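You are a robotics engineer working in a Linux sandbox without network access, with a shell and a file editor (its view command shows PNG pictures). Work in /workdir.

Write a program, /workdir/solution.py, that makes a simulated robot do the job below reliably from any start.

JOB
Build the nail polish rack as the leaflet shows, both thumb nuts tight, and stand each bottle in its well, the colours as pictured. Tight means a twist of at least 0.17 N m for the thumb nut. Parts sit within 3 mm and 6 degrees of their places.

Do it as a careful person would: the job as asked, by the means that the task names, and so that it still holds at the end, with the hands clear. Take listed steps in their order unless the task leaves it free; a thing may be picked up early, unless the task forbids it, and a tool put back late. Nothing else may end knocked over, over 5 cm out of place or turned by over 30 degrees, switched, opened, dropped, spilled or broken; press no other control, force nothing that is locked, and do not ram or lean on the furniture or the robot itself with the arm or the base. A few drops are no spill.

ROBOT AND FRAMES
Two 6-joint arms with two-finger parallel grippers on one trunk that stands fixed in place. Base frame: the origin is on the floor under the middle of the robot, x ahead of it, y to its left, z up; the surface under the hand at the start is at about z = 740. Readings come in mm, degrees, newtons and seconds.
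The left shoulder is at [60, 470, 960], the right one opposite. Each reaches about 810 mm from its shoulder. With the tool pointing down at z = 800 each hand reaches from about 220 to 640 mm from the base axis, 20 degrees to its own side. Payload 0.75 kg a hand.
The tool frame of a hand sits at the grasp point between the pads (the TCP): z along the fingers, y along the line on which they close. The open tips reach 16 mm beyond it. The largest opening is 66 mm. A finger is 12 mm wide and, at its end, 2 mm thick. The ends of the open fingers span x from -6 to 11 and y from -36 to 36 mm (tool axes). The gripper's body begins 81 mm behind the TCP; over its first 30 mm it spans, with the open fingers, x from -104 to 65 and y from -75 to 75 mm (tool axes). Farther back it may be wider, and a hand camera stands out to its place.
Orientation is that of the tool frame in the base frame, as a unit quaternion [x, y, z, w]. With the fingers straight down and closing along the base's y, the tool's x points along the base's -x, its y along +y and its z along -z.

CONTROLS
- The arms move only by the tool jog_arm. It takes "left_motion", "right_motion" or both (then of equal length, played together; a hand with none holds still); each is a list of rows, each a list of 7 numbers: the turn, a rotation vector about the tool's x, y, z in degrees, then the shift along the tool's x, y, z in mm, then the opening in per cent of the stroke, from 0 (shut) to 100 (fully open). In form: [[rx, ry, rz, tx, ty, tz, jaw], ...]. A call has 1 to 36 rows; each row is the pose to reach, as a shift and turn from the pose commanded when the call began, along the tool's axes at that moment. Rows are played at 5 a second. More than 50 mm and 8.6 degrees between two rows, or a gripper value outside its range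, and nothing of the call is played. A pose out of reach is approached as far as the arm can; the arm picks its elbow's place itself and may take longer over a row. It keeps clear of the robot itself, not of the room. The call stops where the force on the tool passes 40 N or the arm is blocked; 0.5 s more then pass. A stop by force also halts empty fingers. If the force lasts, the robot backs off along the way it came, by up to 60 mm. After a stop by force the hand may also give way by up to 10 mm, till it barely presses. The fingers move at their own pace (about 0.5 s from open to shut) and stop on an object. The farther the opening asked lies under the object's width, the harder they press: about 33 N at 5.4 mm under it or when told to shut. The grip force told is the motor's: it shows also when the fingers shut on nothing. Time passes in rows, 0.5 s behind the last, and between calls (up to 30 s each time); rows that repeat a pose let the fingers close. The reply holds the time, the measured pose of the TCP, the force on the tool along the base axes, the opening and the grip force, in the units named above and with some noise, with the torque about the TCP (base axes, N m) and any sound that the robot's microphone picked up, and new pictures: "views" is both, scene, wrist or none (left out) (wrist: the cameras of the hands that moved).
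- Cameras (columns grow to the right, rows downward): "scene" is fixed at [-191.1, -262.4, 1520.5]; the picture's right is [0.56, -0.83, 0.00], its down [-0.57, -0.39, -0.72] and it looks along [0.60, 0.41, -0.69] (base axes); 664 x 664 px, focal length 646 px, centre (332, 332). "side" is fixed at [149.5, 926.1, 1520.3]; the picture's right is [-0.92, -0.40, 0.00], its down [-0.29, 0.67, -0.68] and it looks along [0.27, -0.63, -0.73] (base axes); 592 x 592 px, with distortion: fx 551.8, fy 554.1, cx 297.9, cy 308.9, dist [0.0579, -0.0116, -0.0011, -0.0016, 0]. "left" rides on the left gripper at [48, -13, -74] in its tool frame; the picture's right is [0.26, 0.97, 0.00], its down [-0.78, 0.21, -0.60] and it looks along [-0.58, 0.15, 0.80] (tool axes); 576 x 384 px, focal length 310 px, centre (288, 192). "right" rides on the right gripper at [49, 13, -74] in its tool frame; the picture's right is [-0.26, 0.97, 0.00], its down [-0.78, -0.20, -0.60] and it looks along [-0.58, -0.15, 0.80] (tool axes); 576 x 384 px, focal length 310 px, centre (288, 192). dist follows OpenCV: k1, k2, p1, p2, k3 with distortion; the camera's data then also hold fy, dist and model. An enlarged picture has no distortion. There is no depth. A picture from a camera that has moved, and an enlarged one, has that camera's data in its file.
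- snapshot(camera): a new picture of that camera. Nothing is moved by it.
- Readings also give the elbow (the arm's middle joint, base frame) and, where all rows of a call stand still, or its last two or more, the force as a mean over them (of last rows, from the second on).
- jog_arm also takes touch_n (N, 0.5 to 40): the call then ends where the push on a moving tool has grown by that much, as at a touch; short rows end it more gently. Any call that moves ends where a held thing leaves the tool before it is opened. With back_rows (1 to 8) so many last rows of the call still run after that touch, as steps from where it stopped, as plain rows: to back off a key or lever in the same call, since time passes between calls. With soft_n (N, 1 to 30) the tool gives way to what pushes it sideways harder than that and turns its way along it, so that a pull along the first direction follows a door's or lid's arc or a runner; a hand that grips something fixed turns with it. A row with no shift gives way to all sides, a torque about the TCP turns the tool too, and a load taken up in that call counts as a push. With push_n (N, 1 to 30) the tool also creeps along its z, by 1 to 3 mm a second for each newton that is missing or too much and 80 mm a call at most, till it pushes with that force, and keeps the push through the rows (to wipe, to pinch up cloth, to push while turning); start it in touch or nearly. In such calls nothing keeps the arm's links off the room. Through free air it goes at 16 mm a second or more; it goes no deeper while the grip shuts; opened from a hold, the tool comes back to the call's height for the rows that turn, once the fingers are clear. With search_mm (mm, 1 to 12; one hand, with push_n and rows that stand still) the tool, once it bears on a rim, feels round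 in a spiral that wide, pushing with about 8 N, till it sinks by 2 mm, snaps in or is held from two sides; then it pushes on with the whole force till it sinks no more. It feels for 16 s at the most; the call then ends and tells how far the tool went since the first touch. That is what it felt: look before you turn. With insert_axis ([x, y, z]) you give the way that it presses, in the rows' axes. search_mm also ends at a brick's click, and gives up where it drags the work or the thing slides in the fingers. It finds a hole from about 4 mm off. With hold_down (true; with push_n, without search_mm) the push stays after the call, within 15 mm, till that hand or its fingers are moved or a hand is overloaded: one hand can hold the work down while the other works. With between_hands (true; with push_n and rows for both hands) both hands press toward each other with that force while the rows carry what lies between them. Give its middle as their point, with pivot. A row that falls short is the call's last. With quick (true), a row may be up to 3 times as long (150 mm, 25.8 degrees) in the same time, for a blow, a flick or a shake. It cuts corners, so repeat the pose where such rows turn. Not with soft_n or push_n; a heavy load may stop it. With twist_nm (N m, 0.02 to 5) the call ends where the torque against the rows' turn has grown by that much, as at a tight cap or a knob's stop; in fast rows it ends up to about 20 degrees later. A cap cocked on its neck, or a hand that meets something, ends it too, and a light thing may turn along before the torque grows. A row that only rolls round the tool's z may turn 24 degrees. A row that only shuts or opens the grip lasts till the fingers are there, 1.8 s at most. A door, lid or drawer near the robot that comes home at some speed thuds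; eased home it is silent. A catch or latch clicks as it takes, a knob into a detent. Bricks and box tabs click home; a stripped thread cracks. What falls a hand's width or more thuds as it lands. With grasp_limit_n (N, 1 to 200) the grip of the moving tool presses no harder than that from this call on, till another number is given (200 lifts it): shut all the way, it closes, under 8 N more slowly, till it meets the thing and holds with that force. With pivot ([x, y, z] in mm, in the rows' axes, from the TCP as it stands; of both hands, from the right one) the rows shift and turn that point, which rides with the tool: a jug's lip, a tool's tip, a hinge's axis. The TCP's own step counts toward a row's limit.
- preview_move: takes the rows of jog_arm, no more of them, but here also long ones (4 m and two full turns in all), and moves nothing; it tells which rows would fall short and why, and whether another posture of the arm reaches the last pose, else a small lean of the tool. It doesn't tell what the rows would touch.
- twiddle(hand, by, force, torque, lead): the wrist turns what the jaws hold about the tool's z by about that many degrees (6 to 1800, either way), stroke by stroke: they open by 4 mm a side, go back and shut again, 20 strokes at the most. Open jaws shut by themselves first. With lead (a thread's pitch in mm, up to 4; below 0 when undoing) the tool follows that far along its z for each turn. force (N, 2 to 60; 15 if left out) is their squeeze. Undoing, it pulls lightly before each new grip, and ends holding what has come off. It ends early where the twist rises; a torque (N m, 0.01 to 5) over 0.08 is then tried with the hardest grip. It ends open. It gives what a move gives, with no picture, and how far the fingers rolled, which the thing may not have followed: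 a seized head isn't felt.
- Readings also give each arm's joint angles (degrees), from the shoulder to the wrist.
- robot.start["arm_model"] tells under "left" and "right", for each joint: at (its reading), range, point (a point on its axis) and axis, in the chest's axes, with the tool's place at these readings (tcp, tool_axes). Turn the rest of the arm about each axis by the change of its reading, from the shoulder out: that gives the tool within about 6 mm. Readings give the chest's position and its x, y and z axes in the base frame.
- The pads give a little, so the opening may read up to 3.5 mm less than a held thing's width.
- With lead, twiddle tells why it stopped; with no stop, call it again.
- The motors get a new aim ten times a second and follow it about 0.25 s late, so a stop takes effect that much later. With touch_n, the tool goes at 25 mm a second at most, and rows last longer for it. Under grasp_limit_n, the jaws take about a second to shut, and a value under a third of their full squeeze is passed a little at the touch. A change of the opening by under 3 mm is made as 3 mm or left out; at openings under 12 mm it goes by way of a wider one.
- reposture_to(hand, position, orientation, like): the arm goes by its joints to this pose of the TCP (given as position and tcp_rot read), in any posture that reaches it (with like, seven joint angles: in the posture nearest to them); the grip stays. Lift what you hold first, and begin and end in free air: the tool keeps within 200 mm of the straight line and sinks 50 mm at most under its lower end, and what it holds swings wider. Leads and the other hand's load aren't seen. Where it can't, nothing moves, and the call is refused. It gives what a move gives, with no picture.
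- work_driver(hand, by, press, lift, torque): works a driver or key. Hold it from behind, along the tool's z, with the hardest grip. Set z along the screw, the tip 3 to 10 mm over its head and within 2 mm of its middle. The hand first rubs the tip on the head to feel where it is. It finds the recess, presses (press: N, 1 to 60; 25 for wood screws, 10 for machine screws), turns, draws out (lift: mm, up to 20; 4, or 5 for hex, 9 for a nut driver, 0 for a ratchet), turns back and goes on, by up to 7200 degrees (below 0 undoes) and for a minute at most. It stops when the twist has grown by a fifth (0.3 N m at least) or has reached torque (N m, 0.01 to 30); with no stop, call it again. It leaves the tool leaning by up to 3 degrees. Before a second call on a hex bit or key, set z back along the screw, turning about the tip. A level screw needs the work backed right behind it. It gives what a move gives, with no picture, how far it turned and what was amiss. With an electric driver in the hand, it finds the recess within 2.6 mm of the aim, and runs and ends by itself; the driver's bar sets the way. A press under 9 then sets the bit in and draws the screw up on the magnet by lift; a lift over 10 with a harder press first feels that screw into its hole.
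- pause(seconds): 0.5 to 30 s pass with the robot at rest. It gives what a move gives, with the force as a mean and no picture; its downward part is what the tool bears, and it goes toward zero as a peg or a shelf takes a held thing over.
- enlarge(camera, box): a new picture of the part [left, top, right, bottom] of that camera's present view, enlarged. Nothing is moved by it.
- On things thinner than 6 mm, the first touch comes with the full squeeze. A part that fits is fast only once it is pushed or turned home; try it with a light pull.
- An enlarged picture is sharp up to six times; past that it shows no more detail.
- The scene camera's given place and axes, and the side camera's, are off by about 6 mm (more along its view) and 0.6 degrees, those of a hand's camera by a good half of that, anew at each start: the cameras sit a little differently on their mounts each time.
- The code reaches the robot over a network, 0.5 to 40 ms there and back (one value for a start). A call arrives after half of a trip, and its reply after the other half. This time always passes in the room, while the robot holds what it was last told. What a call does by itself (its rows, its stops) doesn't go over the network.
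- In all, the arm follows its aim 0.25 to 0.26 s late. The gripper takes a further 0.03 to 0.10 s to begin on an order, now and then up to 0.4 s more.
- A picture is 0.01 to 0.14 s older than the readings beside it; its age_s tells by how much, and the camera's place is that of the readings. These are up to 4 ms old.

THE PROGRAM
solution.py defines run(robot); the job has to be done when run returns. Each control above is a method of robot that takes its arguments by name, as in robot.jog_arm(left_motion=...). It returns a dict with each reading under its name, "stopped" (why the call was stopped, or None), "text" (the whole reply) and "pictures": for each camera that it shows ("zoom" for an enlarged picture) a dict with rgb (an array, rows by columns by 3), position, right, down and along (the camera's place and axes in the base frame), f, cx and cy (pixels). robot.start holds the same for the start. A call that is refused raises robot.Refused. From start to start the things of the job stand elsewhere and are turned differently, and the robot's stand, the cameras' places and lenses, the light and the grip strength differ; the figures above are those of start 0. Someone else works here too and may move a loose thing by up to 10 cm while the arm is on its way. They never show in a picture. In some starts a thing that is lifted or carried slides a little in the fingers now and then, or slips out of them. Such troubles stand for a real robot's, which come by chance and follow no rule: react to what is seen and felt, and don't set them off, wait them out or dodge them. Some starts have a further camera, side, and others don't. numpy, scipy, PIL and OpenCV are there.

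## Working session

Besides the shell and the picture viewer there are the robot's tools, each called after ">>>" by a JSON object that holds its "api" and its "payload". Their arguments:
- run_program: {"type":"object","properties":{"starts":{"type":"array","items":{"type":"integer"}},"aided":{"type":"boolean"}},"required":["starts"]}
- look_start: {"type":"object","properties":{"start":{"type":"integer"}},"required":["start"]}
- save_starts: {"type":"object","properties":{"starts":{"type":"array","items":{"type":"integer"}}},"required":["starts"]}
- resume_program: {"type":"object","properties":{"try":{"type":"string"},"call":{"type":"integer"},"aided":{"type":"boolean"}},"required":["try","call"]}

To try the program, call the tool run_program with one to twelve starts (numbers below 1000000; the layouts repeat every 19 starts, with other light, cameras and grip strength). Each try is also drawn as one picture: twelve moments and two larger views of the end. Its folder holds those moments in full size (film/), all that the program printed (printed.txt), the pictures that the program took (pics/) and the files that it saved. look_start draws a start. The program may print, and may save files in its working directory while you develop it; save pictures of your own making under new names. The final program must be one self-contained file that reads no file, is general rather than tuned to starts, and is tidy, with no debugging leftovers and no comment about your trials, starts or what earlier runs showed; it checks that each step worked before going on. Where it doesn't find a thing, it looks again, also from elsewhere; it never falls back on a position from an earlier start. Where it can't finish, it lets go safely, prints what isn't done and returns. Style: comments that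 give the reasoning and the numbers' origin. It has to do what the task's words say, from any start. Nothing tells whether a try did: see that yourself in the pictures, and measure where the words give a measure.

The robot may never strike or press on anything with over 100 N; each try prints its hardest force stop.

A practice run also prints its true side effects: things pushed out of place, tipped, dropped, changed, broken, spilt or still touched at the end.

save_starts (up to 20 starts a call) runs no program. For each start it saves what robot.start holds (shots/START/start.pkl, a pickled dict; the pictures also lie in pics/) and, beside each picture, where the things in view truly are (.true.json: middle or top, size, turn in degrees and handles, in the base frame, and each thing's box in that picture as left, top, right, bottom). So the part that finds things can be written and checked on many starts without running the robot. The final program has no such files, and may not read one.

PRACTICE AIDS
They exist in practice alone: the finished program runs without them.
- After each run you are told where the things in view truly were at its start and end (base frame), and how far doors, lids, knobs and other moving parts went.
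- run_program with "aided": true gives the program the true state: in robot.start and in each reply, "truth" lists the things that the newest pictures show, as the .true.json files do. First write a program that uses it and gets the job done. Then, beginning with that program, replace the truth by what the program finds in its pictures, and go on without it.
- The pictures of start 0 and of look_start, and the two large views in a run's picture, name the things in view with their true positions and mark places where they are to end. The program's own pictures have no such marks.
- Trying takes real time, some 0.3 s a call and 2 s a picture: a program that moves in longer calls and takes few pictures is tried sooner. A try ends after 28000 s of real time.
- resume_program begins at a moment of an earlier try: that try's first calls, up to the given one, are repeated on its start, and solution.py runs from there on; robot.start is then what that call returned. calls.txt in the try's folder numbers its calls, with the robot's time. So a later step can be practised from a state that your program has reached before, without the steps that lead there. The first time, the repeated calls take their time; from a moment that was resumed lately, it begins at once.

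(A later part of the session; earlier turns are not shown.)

```bash
cd /workdir; ls; ls src dev; wc -l src/*; cat src/10_geometry.py src/20_shapes.py
```

```text
__pycache__
dev
pics
runs
shots
solution.py
src
start0
dev:
b.sh
bundle.py
e1.py
e10.py
e11.py
e12.py
e13.py
e2.py
e3.py
e4.py
e5.py
e6.py
e7.py
e8.py
e9.py
explib.py
g1.py
kin.py
lay.py
lib.py
mont.py
rec.py
truth.py
v0.py

src:
10_geometry.py
20_shapes.py
30_fitting.py
50_arm.py
60_world.py
70_handling.py
  149 src/10_geometry.py
  152 src/20_shapes.py
  159 src/30_fitting.py
  224 src/50_arm.py
  195 src/60_world.py
  116 src/70_handling.py
  995 total
import copy
import itertools
import math

import cv2
import numpy as np
from scipy.optimize import least_squares, linear_sum_assignment
from scipy.spatial.transform import Rotation

TABLE = 740.0
HANDS = ('left', 'right')
X, Y, Z = np.eye(3)


class Trouble(Exception):
    """A step has not worked; the caller looks again and retries."""


# ------------------------------------------------------------------ frames
# Poses are 4 x 4 matrices in mm; angles are in degrees throughout.

def turn(axis, angle):
    """Rotation matrix about coordinate axis 0, 1 or 2."""
    c, s = math.cos(math.radians(angle)), math.sin(math.radians(angle))
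    i, j = (axis + 1) % 3, (axis + 2) % 3
    R = np.eye(3)
    R[i, i], R[i, j], R[j, i], R[j, j] = c, -s, s, c
    return R


def frame(p=(0, 0, 0), R=None, yaw=0.0):
    T = np.eye(4)
    T[:3, :3] = turn(2, yaw) if R is None else R
    T[:3, 3] = p
    return T


def inv(T):
    return frame(-T[:3, :3].T @ T[:3, 3], T[:3, :3].T)


def put(T, points):
    return np.asarray(points, float) @ T[:3, :3].T + T[:3, 3]


def nudge(T, v):
    """T shifted by v[:3] and turned about its own origin by the rotation vector v[3:]."""
    R = cv2.Rodrigues(np.radians(np.asarray(v[3:], float)))[0]
    return frame(T[:3, 3] + v[:3], R @ T[:3, :3])


def gap(A, B):
    """The v for which nudge(B, v) is A."""
    return np.r_[A[:3, 3] - B[:3, 3],
                 Rotation.from_matrix(A[:3, :3] @ B[:3, :3].T).as_rotvec(degrees=True)]


def raised(T, dz):
    return frame(T[:3, 3] + dz * Z, T[:3, :3])


def yaw_of(T):
    return math.degrees(math.atan2(T[1, 0], T[0, 0]))


def lean_of(T):
    return math.degrees(math.acos(min(1.0, T[2, 2])))


def upright(T, z=None):
    return frame((T[0, 3], T[1, 3], T[2, 3] if z is None else z), yaw=yaw_of(T))


def wrap(angle):
    return (angle + 180) % 360 - 180


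def size(v):
    return float(np.linalg.norm(v))


def unit(v):
    return v / np.maximum(np.linalg.norm(v, axis=-1, keepdims=True), 1e-9)


def apart(A, B):
    """Distance between two poses as seen from above."""
    return size(A[:2, 3] - B[:2, 3])


def down(heading, tilt=0.0):
    """Tool axes with the fingers down. The hand camera looks towards `heading`,
    and a positive tilt swings the fingers that way too."""
    return turn(2, heading) @ np.diag([-1.0, 1, -1]) @ turn(1, -tilt)


# -------------------------------------------------------------- kinematics
# Link lengths and ranges are those of robot.start["arm_model"].

SENSE = {'left': -1, 'right': 1}
SHOULDER = {'left': np.array([60.0, 470, 960]), 'right': np.array([60.0, -470, 960])}
UPPER_ARM, FOREARM, HAND = np.array([59.55, 0, 300]), 300.0, 199.8
# Some degrees inside the ranges, so that corrections still fit. The elbow is
# straight at 11 degrees and the wrist at 0; near these the joints swing wildly.
JOINT_LOW = np.array([-165, -95, 30, -150, 12, -168])
JOINT_HIGH = np.array([165, 66, 160, 150, 121, 168])


def chain(hand, q):
    """Tool pose, elbow, wrist centre and the six joint axes."""
    s = SENSE[hand]
    R1 = turn(2, s * q[0])
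    R2 = R1 @ turn(1, q[1])
    R3 = R2 @ turn(1, q[2])
    R4 = R3 @ turn(2, s * q[3])
    R5 = R4 @ turn(1, q[4])
    R6 = R5 @ turn(2, s * q[5])
    elbow = SHOULDER[hand] + R2 @ UPPER_ARM
    wrist = elbow + FOREARM * R3[:, 2]
    axes = np.array([s * Z, R1[:, 1], R1[:, 1], s * R3[:, 2], R4[:, 1], s * R5[:, 2]])
    return frame(wrist + HAND * R6[:, 2], R6), elbow, wrist, axes


def tool_at(hand, q):
    return chain(hand, q)[0]


def jacobian(hand, q, point):
    """Shift of a point that rides on the tool, and the tool's turn, per degree of each joint."""
    _, elbow, wrist, axes = chain(hand, q)
    pivots = np.array([SHOULDER[hand], SHOULDER[hand], elbow, wrist, wrist, wrist])
    return np.vstack([np.radians(np.cross(axes, point - pivots)).T, axes.T])


def joints_for(hand, T):
    """The elbow-up joint angles for a tool pose, or None beyond the arm's length."""
    s = SENSE[hand]
    w = T[:3, 3] - HAND * T[:3, 2] - SHOULDER[hand]
    upper, crank = size(UPPER_ARM), math.atan2(UPPER_ARM[0], UPPER_ARM[2])
    c = (w @ w - upper ** 2 - FOREARM ** 2) / (2 * upper * FOREARM)
    if abs(c) > 1:
        return None
    bend = math.acos(c)
    swing = (math.atan2(math.hypot(w[0], w[1]), w[2])
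             - math.atan2(FOREARM * math.sin(bend), upper + FOREARM * c))
    waist = math.atan2(w[1], w[0])
    M = (turn(2, math.degrees(waist)) @ turn(1, math.degrees(swing + bend))).T @ T[:3, :3]
    return np.degrees([s * waist, swing - crank, bend + crank, s * math.atan2(M[1, 2], M[0, 2]),
                       math.acos(np.clip(M[2, 2], -1, 1)), s * math.atan2(M[2, 1], -M[2, 0])])


# ------------------------------------------------------------------ shapes
# A row of an edge table is: point, tangent, the normals of the two faces that
# meet there, and a flag for the rim of a hole, which is darker on its inside.

def line(a, b, face, wall=(0, 0, 0), rim=0, step=5.0):
    a, b = np.array(a, float), np.array(b, float)
    n = max(3, round(size(b - a) / step))
    inset = min(0.2, 2.0 / size(b - a))  # corners are rounded or blurred
    points = a + (b - a) * np.linspace(inset, 1 - inset, n)[:, None]
    return np.hstack([points, np.tile(np.r_[unit(b - a), face, wall, rim], (n, 1))])


def circle(centre, r, face=Z, rim=0, n=24):
    a = np.arange(n) * 2 * np.pi / n
    out = np.c_[np.cos(a), np.sin(a), np.zeros(n)]
    return np.c_[centre + r * out, np.cross(Z, out), np.tile(face, (n, 1)),
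                 -out if rim else out, np.full(n, rim)]


def rectangle(x0, x1, y0, y1, z, face=Z, rim=0, step=5.0):
    s = -1 if rim else 1
    return np.vstack([line((x0, y0, z), (x1, y0, z), face, -s * Y, rim, step),
                      line((x0, y1, z), (x1, y1, z), face, s * Y, rim, step),
                      line((x0, y0, z), (x0, y1, z), face, -s * X, rim, step),
                      line((x1, y0, z), (x1, y1, z), face, s * X, rim, step)])


def block(x0, x1, y0, y1, z0, z1):
    """A solid: its pose, its half sizes and whether it is round about its z."""
    return (frame(((x0 + x1) / 2, (y0 + y1) / 2, (z0 + z1) / 2)),
            np.array([x1 - x0, y1 - y0, z1 - z0]) / 2, False)


def post(x, y, r, z0, z1):
    return block(x - r, x + r, y - r, y + r, z0, z1)[:2] + (True,)


def moved(T, solids):
    return [(T @ S, half, is_round) for S, half, is_round in solids]


def moved_edges(T, E):
    turned = (E[:, 3:12].reshape(-1, 3) @ T[:3, :3].T).reshape(-1, 9)
    return np.c_[put(T, E[:, :3]), turned, E[:, 12]]


class Shape:
    """Sharp edges, the outlines of turned parts (x, y, z0, r0, z1, r1), and solids."""

    def __init__(self, edges, solids, cones=()):
        self.sharp, self.solids, self.cones = np.vstack(edges), solids, list(cones)

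    def edges(self, T, eye):
        """The edges that face the eye when the shape has the pose T."""
        e = put(inv(T), eye)
        rows = [self.sharp]
        for x, y, z0, r0, z1, r1 in self.cones:
            d = np.array([e[0] - x, e[1] - y, 0])
            k = (r0 + (r1 - r0) * (e[2] - z0) / (z1 - z0)) / max(size(d), 1e-6)
            for s in (1, -1) if abs(k) < 0.9 else ():
                out = k * unit(d) + s * math.sqrt(1 - k * k) * np.cross(Z, unit(d))
                rows.append(line((x, y, z0) + r0 * out, (x, y, z1) + r1 * out,
                                 unit(e - (x, y, z0)), out, step=3.0))
        E = np.vstack(rows)
        sight = unit(e - E[:, :3])
        facing = np.maximum((sight * E[:, 6:9]).sum(1), (sight * E[:, 9:12]).sum(1))
        return moved_edges(T, E[facing > 0.03])


def joined(parts):
    """One rigid shape from (shape, pose) pairs; the poses may only turn about z."""
    cones = [(*put(T, (x, y, z0)), r0, z1 + T[2, 3], r1)
             for shape, T in parts for x, y, z0, r0, z1, r1 in shape.cones]
    return Shape([moved_edges(T, shape.sharp) for shape, T in parts],
                 [solid for shape, T in parts for solid in moved(T, shape.solids)], cones)


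def hidden(points, eye, solids, grow):
    """Which points have one of the solids, grown by `grow`, between them and the eye."""
    out = np.zeros(len(points), bool)
    for T, half, is_round in solids:
        p = (points - T[:3, 3]) @ T[:3, :3]
        d = (eye - T[:3, 3]) @ T[:3, :3] - p + 1e-9
        half = half + grow
        a, b = (-half - p) / d, (half - p) / d
        first, last = np.minimum(a, b).max(1), np.maximum(a, b).min(1)
        if is_round:
            dd, pd = (d[:, :2] ** 2).sum(1), (p[:, :2] * d[:, :2]).sum(1)
            root = np.sqrt(np.maximum(pd ** 2 - dd * ((p[:, :2] ** 2).sum(1) - half[0] ** 2), 0))
            first, last = np.maximum(first, (-pd - root) / dd), np.minimum(last, (root - pd) / dd)
        out |= np.maximum(first, 0) < np.minimum(last, 1)
    return out


def clearance(points, solids):
    """Each point's distance from the nearest solid; negative inside."""
    best = np.full(len(points), 1e3)
    for T, half, is_round in solids:
        p = np.abs((points - T[:3, 3]) @ T[:3, :3])
        d = np.c_[np.hypot(p[:, 0], p[:, 1]) - half[0], p[:, 2] - half[2]] if is_round else p - half
        best = np.minimum(best, np.sqrt((np.maximum(d, 0) ** 2).sum(1)) + np.minimum(d.max(1), 0))
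    return best


# The parts of the kit, measured in close pictures. Each has its origin in the
# middle of its underside; the rack's x runs from left to right, its y to the back.
COLUMNS = (-50.0, 0.0, 50.0)
WELL_R = 15.25
BASE_FEET, BASE_TOP, FRONT_Y = 4.0, 22.0, -56.4
SLOT_X, SLOT_Y, SLOT_FLOOR = 95.0, 21.5, 10.0
STEP_LOW, STEP_HIGH, PIN_Y, PIN_TOP, STUD_TOP = 42.2, 88.2, 24.0, 58.0, 117.0
TIER_TOP, NUT_TOP, BOTTLE_TOP = 18.0, 13.0, 78.0
HOLDER_X, HOLDER_FLOOR, HOLDER_TOP = 33.0, 6.0, 17.0

BASE = Shape(
    [rectangle(-115, 115, -82.5, 82.5, BASE_TOP, step=7), rectangle(-115, 115, -82.5, 82.5, BASE_FEET, -Z, step=10)]
    + [circle((x, FRONT_Y, BASE_TOP), WELL_R, rim=1) for x in COLUMNS]
    + [rectangle(x - 6.4, x + 6.4, SLOT_Y - 48.4, SLOT_Y + 48.4, BASE_TOP, rim=1) for x in (-SLOT_X, SLOT_X)],
    [block(-115, 115, -82.5, 82.5, BASE_FEET, BASE_TOP)])

SIDE = Shape(
    [line((s * 5.85, a, h), (s * 5.85, b, h), Z, s * X, step=3)
     for s in (-1, 1) for a, b, h in ((-47.8, 0, STEP_LOW), (0, 47.8, STEP_HIGH))]
    + [line((s * 5.85, y, a), (s * 5.85, y, b), s * X, out * Y, step=4) for s in (-1, 1)
       for y, a, b, out in ((-47.8, 0, STEP_LOW, -1), (0, STEP_LOW, STEP_HIGH, -1), (47.8, 0, STEP_HIGH, 1))]
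    + [line((-5.85, y, h), (5.85, y, h), Z, out * Y, step=2)
       for y, h, out in ((-47.8, STEP_LOW, -1), (0, STEP_HIGH, -1), (47.8, STEP_HIGH, 1))]
    + [line((s * 5.85, -47.8, 0), (s * 5.85, 47.8, 0), -Z, s * X) for s in (-1, 1)],
    [block(-6, 6, -48, 48, 0, STEP_LOW), block(-6, 6, 0, 48, 0, STEP_HIGH),
     post(0, -PIN_Y, 3, STEP_LOW, PIN_TOP), post(0, PIN_Y, 3, STEP_HIGH, STUD_TOP)],
    [(0, -PIN_Y, STEP_LOW, 3, PIN_TOP - 2, 3), (0, PIN_Y, STEP_HIGH, 3, STUD_TOP - 2, 3)])

TIER = Shape(
    [rectangle(-110, 110, -22, 22, TIER_TOP), rectangle(-110, 110, -22, 22, 0, -Z, step=8)]
    + [circle((x, 0, TIER_TOP), WELL_R, rim=1) for x in COLUMNS]
    + [circle((x, 0, TIER_TOP), 3.5, rim=1, n=12) for x in (-SLOT_X, SLOT_X)],
    [block(-110, 110, -22, 22, 0, TIER_TOP)])

NUT = Shape([circle((0, 0, NUT_TOP), 11.8, n=32), circle((0, 0, NUT_TOP), 3.2, n=16),
             circle((0, 0, 5.3), 12.4, -Z)],
            [post(0, 0, 12.3, 5, NUT_TOP), post(0, 0, 7, 0, 5)])

BOTTLE = Shape(
    [circle((0, 0, BOTTLE_TOP), 6.3, n=20), circle((0, 0, 43), 8.1, -Z), circle((0, 0, 35), 14.4, n=32),
     circle((0, 0, 1), 14.4, -Z)],
    [post(0, 0, 14.5, 0, 35), post(0, 0, 11.5, 35, 40), post(0, 0, 8, 40, 58), post(0, 0, 7, 58, BOTTLE_TOP)],
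    [(0, 0, 1, 14.5, 35, 14.5), (0, 0, 43, 8.1, 77, 6.8)])

HOLDER = Shape([rectangle(-52, 52, -58, 58, HOLDER_TOP), rectangle(-52, 52, -58, 58, 0, -Z, step=8)],
               [block(-52, 52, -58, 58, 0, HOLDER_TOP)])
```

```bash
cd /workdir; cat src/30_fitting.py src/50_arm.py
```

```text
# ---------------------------------------------------- fitting shapes to pictures

def finger_hulls(opening):
    """Convex pieces of both fingers (blade and knuckle), as corners in the tool frame."""
    blade = ((16.3, -2.5, 7.5, 0, 2.5), (-34, -20.5, 18, 5, 23.5), (-60, -30, 23, 7.5, 26))
    knuckle = ((-33, 0, 23, 5, 26), (-44, 0, 28, 5, 28), (-60, 0, 28, 7, 28))
    return [np.array([(x, s * (opening / 2 + y), z) for z, x0, x1, y0, y1 in piece
                      for x in (x0, x1) for y in (y0, y1)])
            for s in (-1, 1) for piece in (blade, knuckle)]


def finger_shape(opening):
    """The straight outlines of the fingers, as measured in the hand cameras' pictures."""
    edges = []
    for s in (-1, 1):
        y = s * opening / 2
        edges += [line((-2.3, y, 16), (7.25, y, 16), -s * Y, Z, step=1.2),
                  line((-2.3, y, 16), (-20.35, y + s * 4.95, -34), -s * Y, -X, step=2.5),
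                  line((7.25, y + s * 2.4, 16), (14.67, y + s * 17.52, -20), X, s * Y, step=2)]
    return Shape(edges, [])


class Shot:
    """A picture and the believed pose T of its camera."""

    def __init__(self, picture, T):
        self.rgb, self.T = np.asarray(picture['rgb']), T
        self.f = picture['f']
        self.centre = np.array([picture['cx'], picture['cy']]) - 0.5  # to pixel indices
        self.fine = cv2.GaussianBlur(self.rgb.astype(np.float32), (0, 0), 0.8)
        self.fine *= 150 / np.percentile(self.fine[::4, ::4, 1], 85)  # evens out the exposure
        self.free = np.ones(self.rgb.shape[:2], np.uint8)
        self.free[[0, 1, -2, -1]] = self.free[:, [0, 1, -2, -1]] = 0

    @property
    def eye(self):
        return self.T[:3, 3]

    def seen_from(self, T):
        """The same picture with its camera's pose given in the frame T."""
        other = copy.copy(self)
        other.T = inv(T) @ self.T
        return other

    def project(self, points):
        p = (points - self.eye) @ self.T[:3, :3]
        return p[..., :2] / np.maximum(p[..., 2:], 5.0) * self.f + self.centre

    def cover(self, points, pixels=3):
        """Leaves out the part of the picture that the hull of these points takes."""
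        hull = cv2.convexHull(np.round(self.project(points)).astype(np.int32))
        cv2.fillConvexPoly(self.free, hull, 0)
        cv2.polylines(self.free, [hull], True, 0, 2 * pixels)

    def read(self, image, uv):
        """Values of an image at sub-pixel places; zero outside."""
        grid = uv.reshape(len(uv), -1, 2).astype(np.float32)
        return cv2.remap(image, grid, None, cv2.INTER_LINEAR).reshape(uv.shape[:-1] + image.shape[2:])

    def sees(self, points):
        return self.read(self.free, self.project(points)) > 0

    def across(self, E):
        """Pixels of edge points and their normals in the picture, towards the second face."""
        uv = self.project(E[:, :3])
        t = unit(self.project(E[:, :3] + 0.1 * E[:, 3:6]) - uv)
        n = np.c_[-t[:, 1], t[:, 0]]
        side = ((self.project(E[:, :3] + 0.1 * E[:, 9:12]) - uv) * n).sum(1)
        return uv, np.where(side[:, None] < 0, -n, n)

    def visible(self, shape, T, others=()):
        E = shape.edges(T, self.eye)
        E = E[self.sees(E[:, :3])] if len(E) else E
        # Own solids are shrunk so that they don't hide their own edges; others
        # are grown by the doubt about their place.
        return E[~hidden(E[:, :3], self.eye, moved(T, shape.solids), -0.7)
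                 & ~hidden(E[:, :3], self.eye, others, 1.2)]

    def find_edges(self, E, reach):
        """For each edge point the offset (pixels) and the strength of the best step near it."""
        uv, n = self.across(E)
        s = np.arange(-reach - 1, reach + 1.01, 0.5)
        rays = uv[:, None] + s[:, None] * n[:, None]
        along = np.c_[-n[:, 1], n[:, 0]][:, None]
        profile = sum(self.read(self.fine, rays + k * along) for k in (-1.2, 0, 1.2)) / 3
        step = step_strength(profile[:, 2:] - profile[:, :-2], E[:, 12:] > 0)
        s = s[1:-1]
        peak = (step[:, 1:-1] >= step[:, :-2]) & (step[:, 1:-1] >= step[:, 2:])
        # The root keeps a faint near edge from losing to a strong one farther off.
        merit = peak * np.sqrt(np.maximum(step[:, 1:-1] - 1.5, 0)) * np.exp(-(s[1:-1] / reach) ** 2)
        k, i = merit.argmax(1) + 1, np.arange(len(E))
        a, b, c = step[i, k - 1], step[i, k], step[i, k + 1]
        offset = s[k] + 0.25 * np.clip((a - c) / np.minimum(a - 2 * b + c, -1e-3), -1, 1)
        return uv, n, offset, b * (merit.max(1) > 0) * (self.read(self.free, uv + offset[:, None] * n) > 0)

    def best_shift(self, E, reach):
        """The shift (pixels) that lays the most edge points on steps of their direction."""
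        blur = max(1.0, reach / 16)
        soft = cv2.GaussianBlur(self.fine, (0, 0), blur)
        slopes = [cv2.Sobel(soft, cv2.CV_32F, *d, scale=blur / 8) * self.free[..., None] for d in ((1, 0), (0, 1))]
        uv, n = self.across(E)
        s = np.arange(-reach, reach + 0.1, blur)
        shifts = np.stack(np.meshgrid(s, s), -1).reshape(-1, 2)
        gx, gy = (self.read(slope, uv[:, None] + shifts) for slope in slopes)
        nx, ny = n[:, :1, None], n[:, 1:, None]
        step = step_strength(gx * nx + gy * ny, E[:, 12:] > 0) - np.linalg.norm(gy * nx - gx * ny, axis=2)
        score = np.clip(step, 0, 10).mean(0) * (1 - 0.15 * (shifts ** 2).sum(1) / reach ** 2)
        return shifts[score.argmax()]


def step_strength(change, is_rim):
    return np.where(is_rim, -change.sum(-1) / math.sqrt(3), np.sqrt((change ** 2).sum(-1)))


class Fit:
    """A fitted pose T, the picture's information on it, and the share of edges found."""

    def __init__(self, T, info=np.zeros((6, 6)), share=0.0, count=0):
        self.T, self.info, self.share, self.count = T, info, share, count

    def good(self, share=0.55, count=25):
        return self.share >= share and self.count >= count


def fit(shot, shape, prior, doubt, others=(), search=0.0, start=None):
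    """Fits a shape's pose to a picture.

    `doubt` holds the six standard deviations of the prior pose, along the axes
    of the picture's frame. `search` (mm) first tries shifts up to that far.
    """
    T = prior if start is None else start
    stiffness = np.diag(1 / np.asarray(doubt, float) ** 2)
    result = Fit(T)
    for stage, reach in enumerate((5, 5, 4, 3, 2.5, 2, 2)):
        E = shot.visible(shape, T, others)
        if len(E) < 8:
            return Fit(prior)
        uv, n, offset, strength = shot.find_edges(E, reach)
        weight = np.clip(strength / 8, 0, 1)
        p = (E[:, :3] - shot.eye) @ shot.T[:3, :3]
        if stage == 0 and search:
            some = E[::max(1, len(E) // 160)]
            offset = n @ shot.best_shift(some, search * shot.f / np.median(p[:, 2]))
            weight = np.ones(len(E))
        g = shot.f / p[:, 2:] * np.c_[n, -(n * p[:, :2]).sum(1) / p[:, 2]] @ shot.T[:3, :3].T
        J = np.c_[g, np.radians(np.cross(E[:, :3] - T[:3, 3], g))]
        pull, v = stiffness @ gap(prior, T), np.zeros(6)
        for k in range(5):
            miss = offset - J @ v
            # Neighbouring points share their errors, so each counts as 1 px of noise.
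            w = weight / (1 + (miss / (reach / 4)) ** 2) if k or stage else weight
            info = J.T @ (J * w[:, None])
            v = np.linalg.solve(info + stiffness, J.T @ (w * offset) + pull)
        T = nudge(T, v)
        found = (np.abs(offset - J @ v) < 1.0) & (strength > 3.5)
        result = Fit(T, info, found.mean(), int(found.sum()))
    return result


# -------------------------------------------------------------------- arms

# Friction leaves a joint this far (degrees) behind its aim, whichever way it
# came; a step smaller than the grain doesn't break it loose.
JOINT_PLAY = np.array([0.15, 1.05, 0.5, 0.12, 0.3, 0.18])
JOINT_GRAIN = np.array([0.06, 0.15, 0.12, 0.1, 0.1, 0.12])
FULL_OPENING = 66.0


def camera_pose(picture):
    u, _, vt = np.linalg.svd(np.array([picture['right'], picture['down'], picture['along']]).T)
    return frame(picture['position'], u @ vt)


def hand_balls(hand, opening):
    """Balls (x, y, z, r) that fill the fingers, the rail, both cameras and the wrist."""
    balls = [(x, y, -97, 16) for x in (-22, -2, 16) for y in np.linspace(-60, 60, 7)]
    balls += [(-82, 0, -104, 23), (-58, 0, -112, 20), (-84, 0, -126, 23), (52, SENSE[hand] * 13, -78, 12),
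              (0, 0, -135, 33), (0, 0, -170, 40), (0, 0, -205, 45)]
    for back in (1.5, 5, 9, 14, 20, 27, 35, 44, 54, 66, 80):
        r = min(1.3 + 0.17 * back, 11)
        x0, x1 = -3 - 0.36 * min(back, 76), 8 + 0.21 * min(back, 60) + 8 * (back > 50)
        balls += [(x, s * (opening / 2 + 0.09 * back + r), 16 - back, r)
                  for x in np.linspace(x0 + r, x1 - r, 4) for s in (-1, 1)]
    return np.array(balls)


class Arm:
    """One arm: its calibration, its pictures and its moves.

    The readings are off by a nearly constant angle at each joint. `offsets`
    holds these angles; `joints`, `pose` and all goals are the true ones.
    """

    def __init__(self, job, hand):
        self.job, self.hand = job, hand
        self.offsets = np.zeros(6)
        self.aim = self.read_pose()  # the pose last commanded, as the robot reckons it
        self.aim_known = False
        self.jaw = FULL_OPENING
        self.given_mount = self.mount = inv(self.aim) @ camera_pose(job.last['pictures'][hand])
        self.play = np.tile(JOINT_PLAY, (2, 1))  # as learnt lately: for moves down and up
        self.load = None             # the thing in the fingers
        self.grip = None             # its pose in the tool frame

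    def reading(self, name):
        return self.job.last[f'{self.hand}_{name}']

    def read_pose(self):
        return frame(self.reading('position'), Rotation.from_quat(self.reading('tcp_rot')).as_matrix())

    @property
    def joints(self):
        """From the read angles and the read pose, each weighted by its rounding."""
        q, T = np.delete(self.reading('joint angles'), 2), self.read_pose()
        weight = 0.035 / np.array([0.1, 0.1, 0.1, 0.05, 0.05, 0.05])
        J = weight[:, None] * jacobian(self.hand, q, T[:3, 3])
        miss = weight * gap(T, tool_at(self.hand, q))
        return q + np.linalg.solve(J.T @ J + np.eye(6), J.T @ miss) + self.offsets

    @property
    def pose(self):
        return tool_at(self.hand, self.joints)

    @property
    def opening(self):
        return self.reading('opening')

    def reach(self, T, slack=0.0):
        """Joint angles for a pose, or None if it is not comfortably in reach."""
        q = joints_for(self.hand, T)
        if q is not None and np.all(q > JOINT_LOW - slack) and np.all(q < JOINT_HIGH + slack):
            return q
        return None

    def balls(self, q, opening):
        """The hand and the forearm as balls in the base frame."""
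        T, elbow, wrist, _ = chain(self.hand, q)
        hand = hand_balls(self.hand, opening)
        forearm = np.c_[np.linspace(wrist, elbow, 8)[1:], np.full(7, 40)]
        return np.vstack([np.c_[put(T, hand[:, :3]), hand[:, 3]], forearm])

    def shot(self, picture=None):
        """A picture of the hand camera with the fingers masked out."""
        if picture is None:
            picture = self.job.call('snapshot', camera=self.hand)['pictures'][self.hand]
        shot = Shot(picture, self.pose @ self.mount)
        shot.arm, shot.tool, shot.joints, shot.opening = self, self.pose, self.joints - self.offsets, self.opening
        for hull in finger_hulls(self.opening):
            shot.cover(put(shot.tool, hull), 2)
        return shot

    def sync(self):
        """Rows count from the commanded pose, which no reading tells; this sets it outright."""
        if not self.aim_known:
            self.aim = self.aim_for(self.joints, 0)
            self.job.call('reposture_to', hand=self.hand, position=self.aim[:3, 3].tolist(),
                          orientation=Rotation.from_matrix(self.aim[:3, :3]).as_quat().tolist(),
                          like=list(self.reading('joint angles')))
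            self.aim_known = True

    def aim_for(self, q, way):
        """The aim that brings the joints to rest at q when they arrive from the side `way`."""
        out = size(tool_at(self.hand, q)[:2, 3] - SHOULDER[self.hand][:2])
        sag = np.array([0, (150 - out) / 230, -0.4, 0, 0, 0])  # grows with the arm's lever
        return tool_at(self.hand, q - self.offsets + sag + way * np.where(way < 0, *self.play))

    def send(self, aims):
        """Plays aims, one a row, in as few calls as the limits on rows allow."""
        rows, last = [], self.aim
        for aim in aims:
            step = gap(aim, last)
            n = math.ceil(max(size(step[:3]) / 49, size(step[3:]) / 8.4, 1))
            rows += [nudge(last, step * k / n) for k in range(1, n + 1)]
            last = aim
        for first in range(0, len(rows), 36):
            part, origin = rows[first:first + 36], inv(self.aim)
            steps = [gap(origin @ aim, np.eye(4)) for aim in part]
            motion = [[*map(float, v[3:]), *map(float, v[:3]), 100 * self.jaw / FULL_OPENING] for v in steps]
            reply = self.job.call('jog_arm', **{self.hand + '_motion': motion})
            self.aim = part[-1]
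            if reply['stopped']:
                self.lose_aim()
                raise Trouble(f'the {self.hand} arm was stopped: {reply["stopped"]}')

    def follow(self, path, hold=2, free=True):
        """Moves through joint angles, one set a row; in `free` air it learns from the miss."""
        if free:
            self.sync()
        at, way, aims = self.joints, np.zeros(6), []
        for q in path:
            moves = np.abs(q - at) > JOINT_GRAIN
            way[moves], at[moves] = np.sign(q - at)[moves], q[moves]
            aims.append(self.aim_for(q, way))
        self.send(aims + aims[-1:] * hold)
        if free and hold:
            short = way * (path[-1] - self.joints)
            self.play += np.array([way < 0, way > 0]) * np.clip(0.8 * short, -0.3, 0.3)
            self.play = np.clip(self.play, 0.5 * JOINT_PLAY - 0.15, 1.5 * JOINT_PLAY + 0.2)

    def line(self, T, step=20.0, start=None):
        """Joint angles on the straight way to T, `step` mm or a fifth as many degrees apart."""
        start = self.pose if start is None else start
        v = gap(T, start)
        n = math.ceil(max(size(v[:3]) / step, size(v[3:]) * 5 / step, 1))
        path = [self.reach(nudge(start, v * k / n), slack=6) for k in range(1, n + 1)]
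        if any(q is None for q in path):
            raise Trouble('the way is out of reach')
        return path

    def glide(self, T, step=20.0, hold=2, free=True):
        self.follow(self.line(T, step), hold, free)

    def sidestep(self, q, point, shift, twist=0.0):
        """Joint angles that shift a point of the tool sideways by the waist and the wrist.

        The shoulder and the elbow stick too much for steps of a millimetre.
        """
        share = np.array([0.3, 0, 0, 1, 1, 1])
        J = jacobian(self.hand, q, put(tool_at(self.hand, q), point))[[0, 1, 5]] * share
        return q + share * (J.T @ np.linalg.solve(J @ J.T + 0.02 * np.eye(3), [shift[0], shift[1], twist]))

    def swung(self, point, z):
        """The joint angles after the shoulder alone has taken a point of the tool to the height z."""
        q, p = self.joints, put(self.pose, point)
        q[1] += (z - p[2]) / jacobian(self.hand, q, p)[2, 1]
        return q

    def settle(self, T, point, tolerance=0.8, twist=1.5, hover=0.0):
        """Brings a point of the tool to where the pose T has it, or to where `land` takes it there."""
        goal = put(T, point)
        for attempt in range(10):
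            height = put(self.pose, point)[2] - goal[2] - hover
            end = tool_at(self.hand, self.swung(point, goal[2])) if hover else self.pose
            miss = np.r_[goal - put(end, point), gap(T, end)[3:]]
            if attempt and max(size(miss[:2]), abs(height)) > 7:
                raise Trouble(f'something holds the {self.hand} arm up')
            if size(miss[:2]) > 4 or abs(height) > 1.5 + hover / 5 + attempt / 10 or size(miss[3:5]) > 2:
                self.glide(raised(T, hover), 6)
            elif size(miss[:2]) > tolerance * (1 + attempt / 15) or abs(miss[5]) > twist:
                self.follow([self.sidestep(self.joints, point, miss, miss[5])], hold=1)
            else:
                break
        self.tries = attempt

    def land(self, point, z, rock=0.0):
        """Lowers a point of the tool by the shoulder alone, whose arc no other joint's friction
        can bend. `rock` turns the hand to and fro about its axis on the way."""
        rows = 18 if rock else 5
        path = np.linspace(self.joints, self.swung(point, z), rows + 1)[1:]
        path[:, 5] += rock * np.sin(np.arange(1, rows + 1) * np.pi / 3)
        self.follow(path, free=False)

    def roll(self, angle, step, **options):
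        """Turns the last joint alone, `step` degrees a row; returns why it stopped early, if it did."""
        total, n = SENSE[self.hand] * angle, math.ceil(abs(angle) / step)
        rows = [[0, 0, total * min(k, n) / n, 0, 0, 0, 100 * self.jaw / FULL_OPENING] for k in range(1, n + 2)]
        stopped = self.job.call('jog_arm', **{self.hand + '_motion': rows}, **options)['stopped']
        self.aim = self.aim @ frame(yaw=total)
        if stopped:
            self.lose_aim()
        return stopped

    def feel_in(self, force, radius):
        """Pushes straight down, feeling for the hole if the load bears on its rim."""
        still = [0.0] * 6 + [100 * self.jaw / FULL_OPENING]
        reply = self.job.call('jog_arm', **{self.hand + '_motion': [still] * 3}, push_n=force, search_mm=radius,
                              insert_axis=(-self.pose[2, :3]).tolist())
        print(reply['stopped'])
        self.lose_aim()

    def lose_aim(self):
        """After a stop the robot aims at about the pose that it reads."""
        self.aim, self.aim_known = self.read_pose(), False

    def relax(self):
        """Takes the push off whatever the hand touches."""
        self.send([self.aim_for(self.joints, 0)] * 2)

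    def set_jaw(self, opening):
        self.jaw = opening
        self.send([self.aim] * 2)
```

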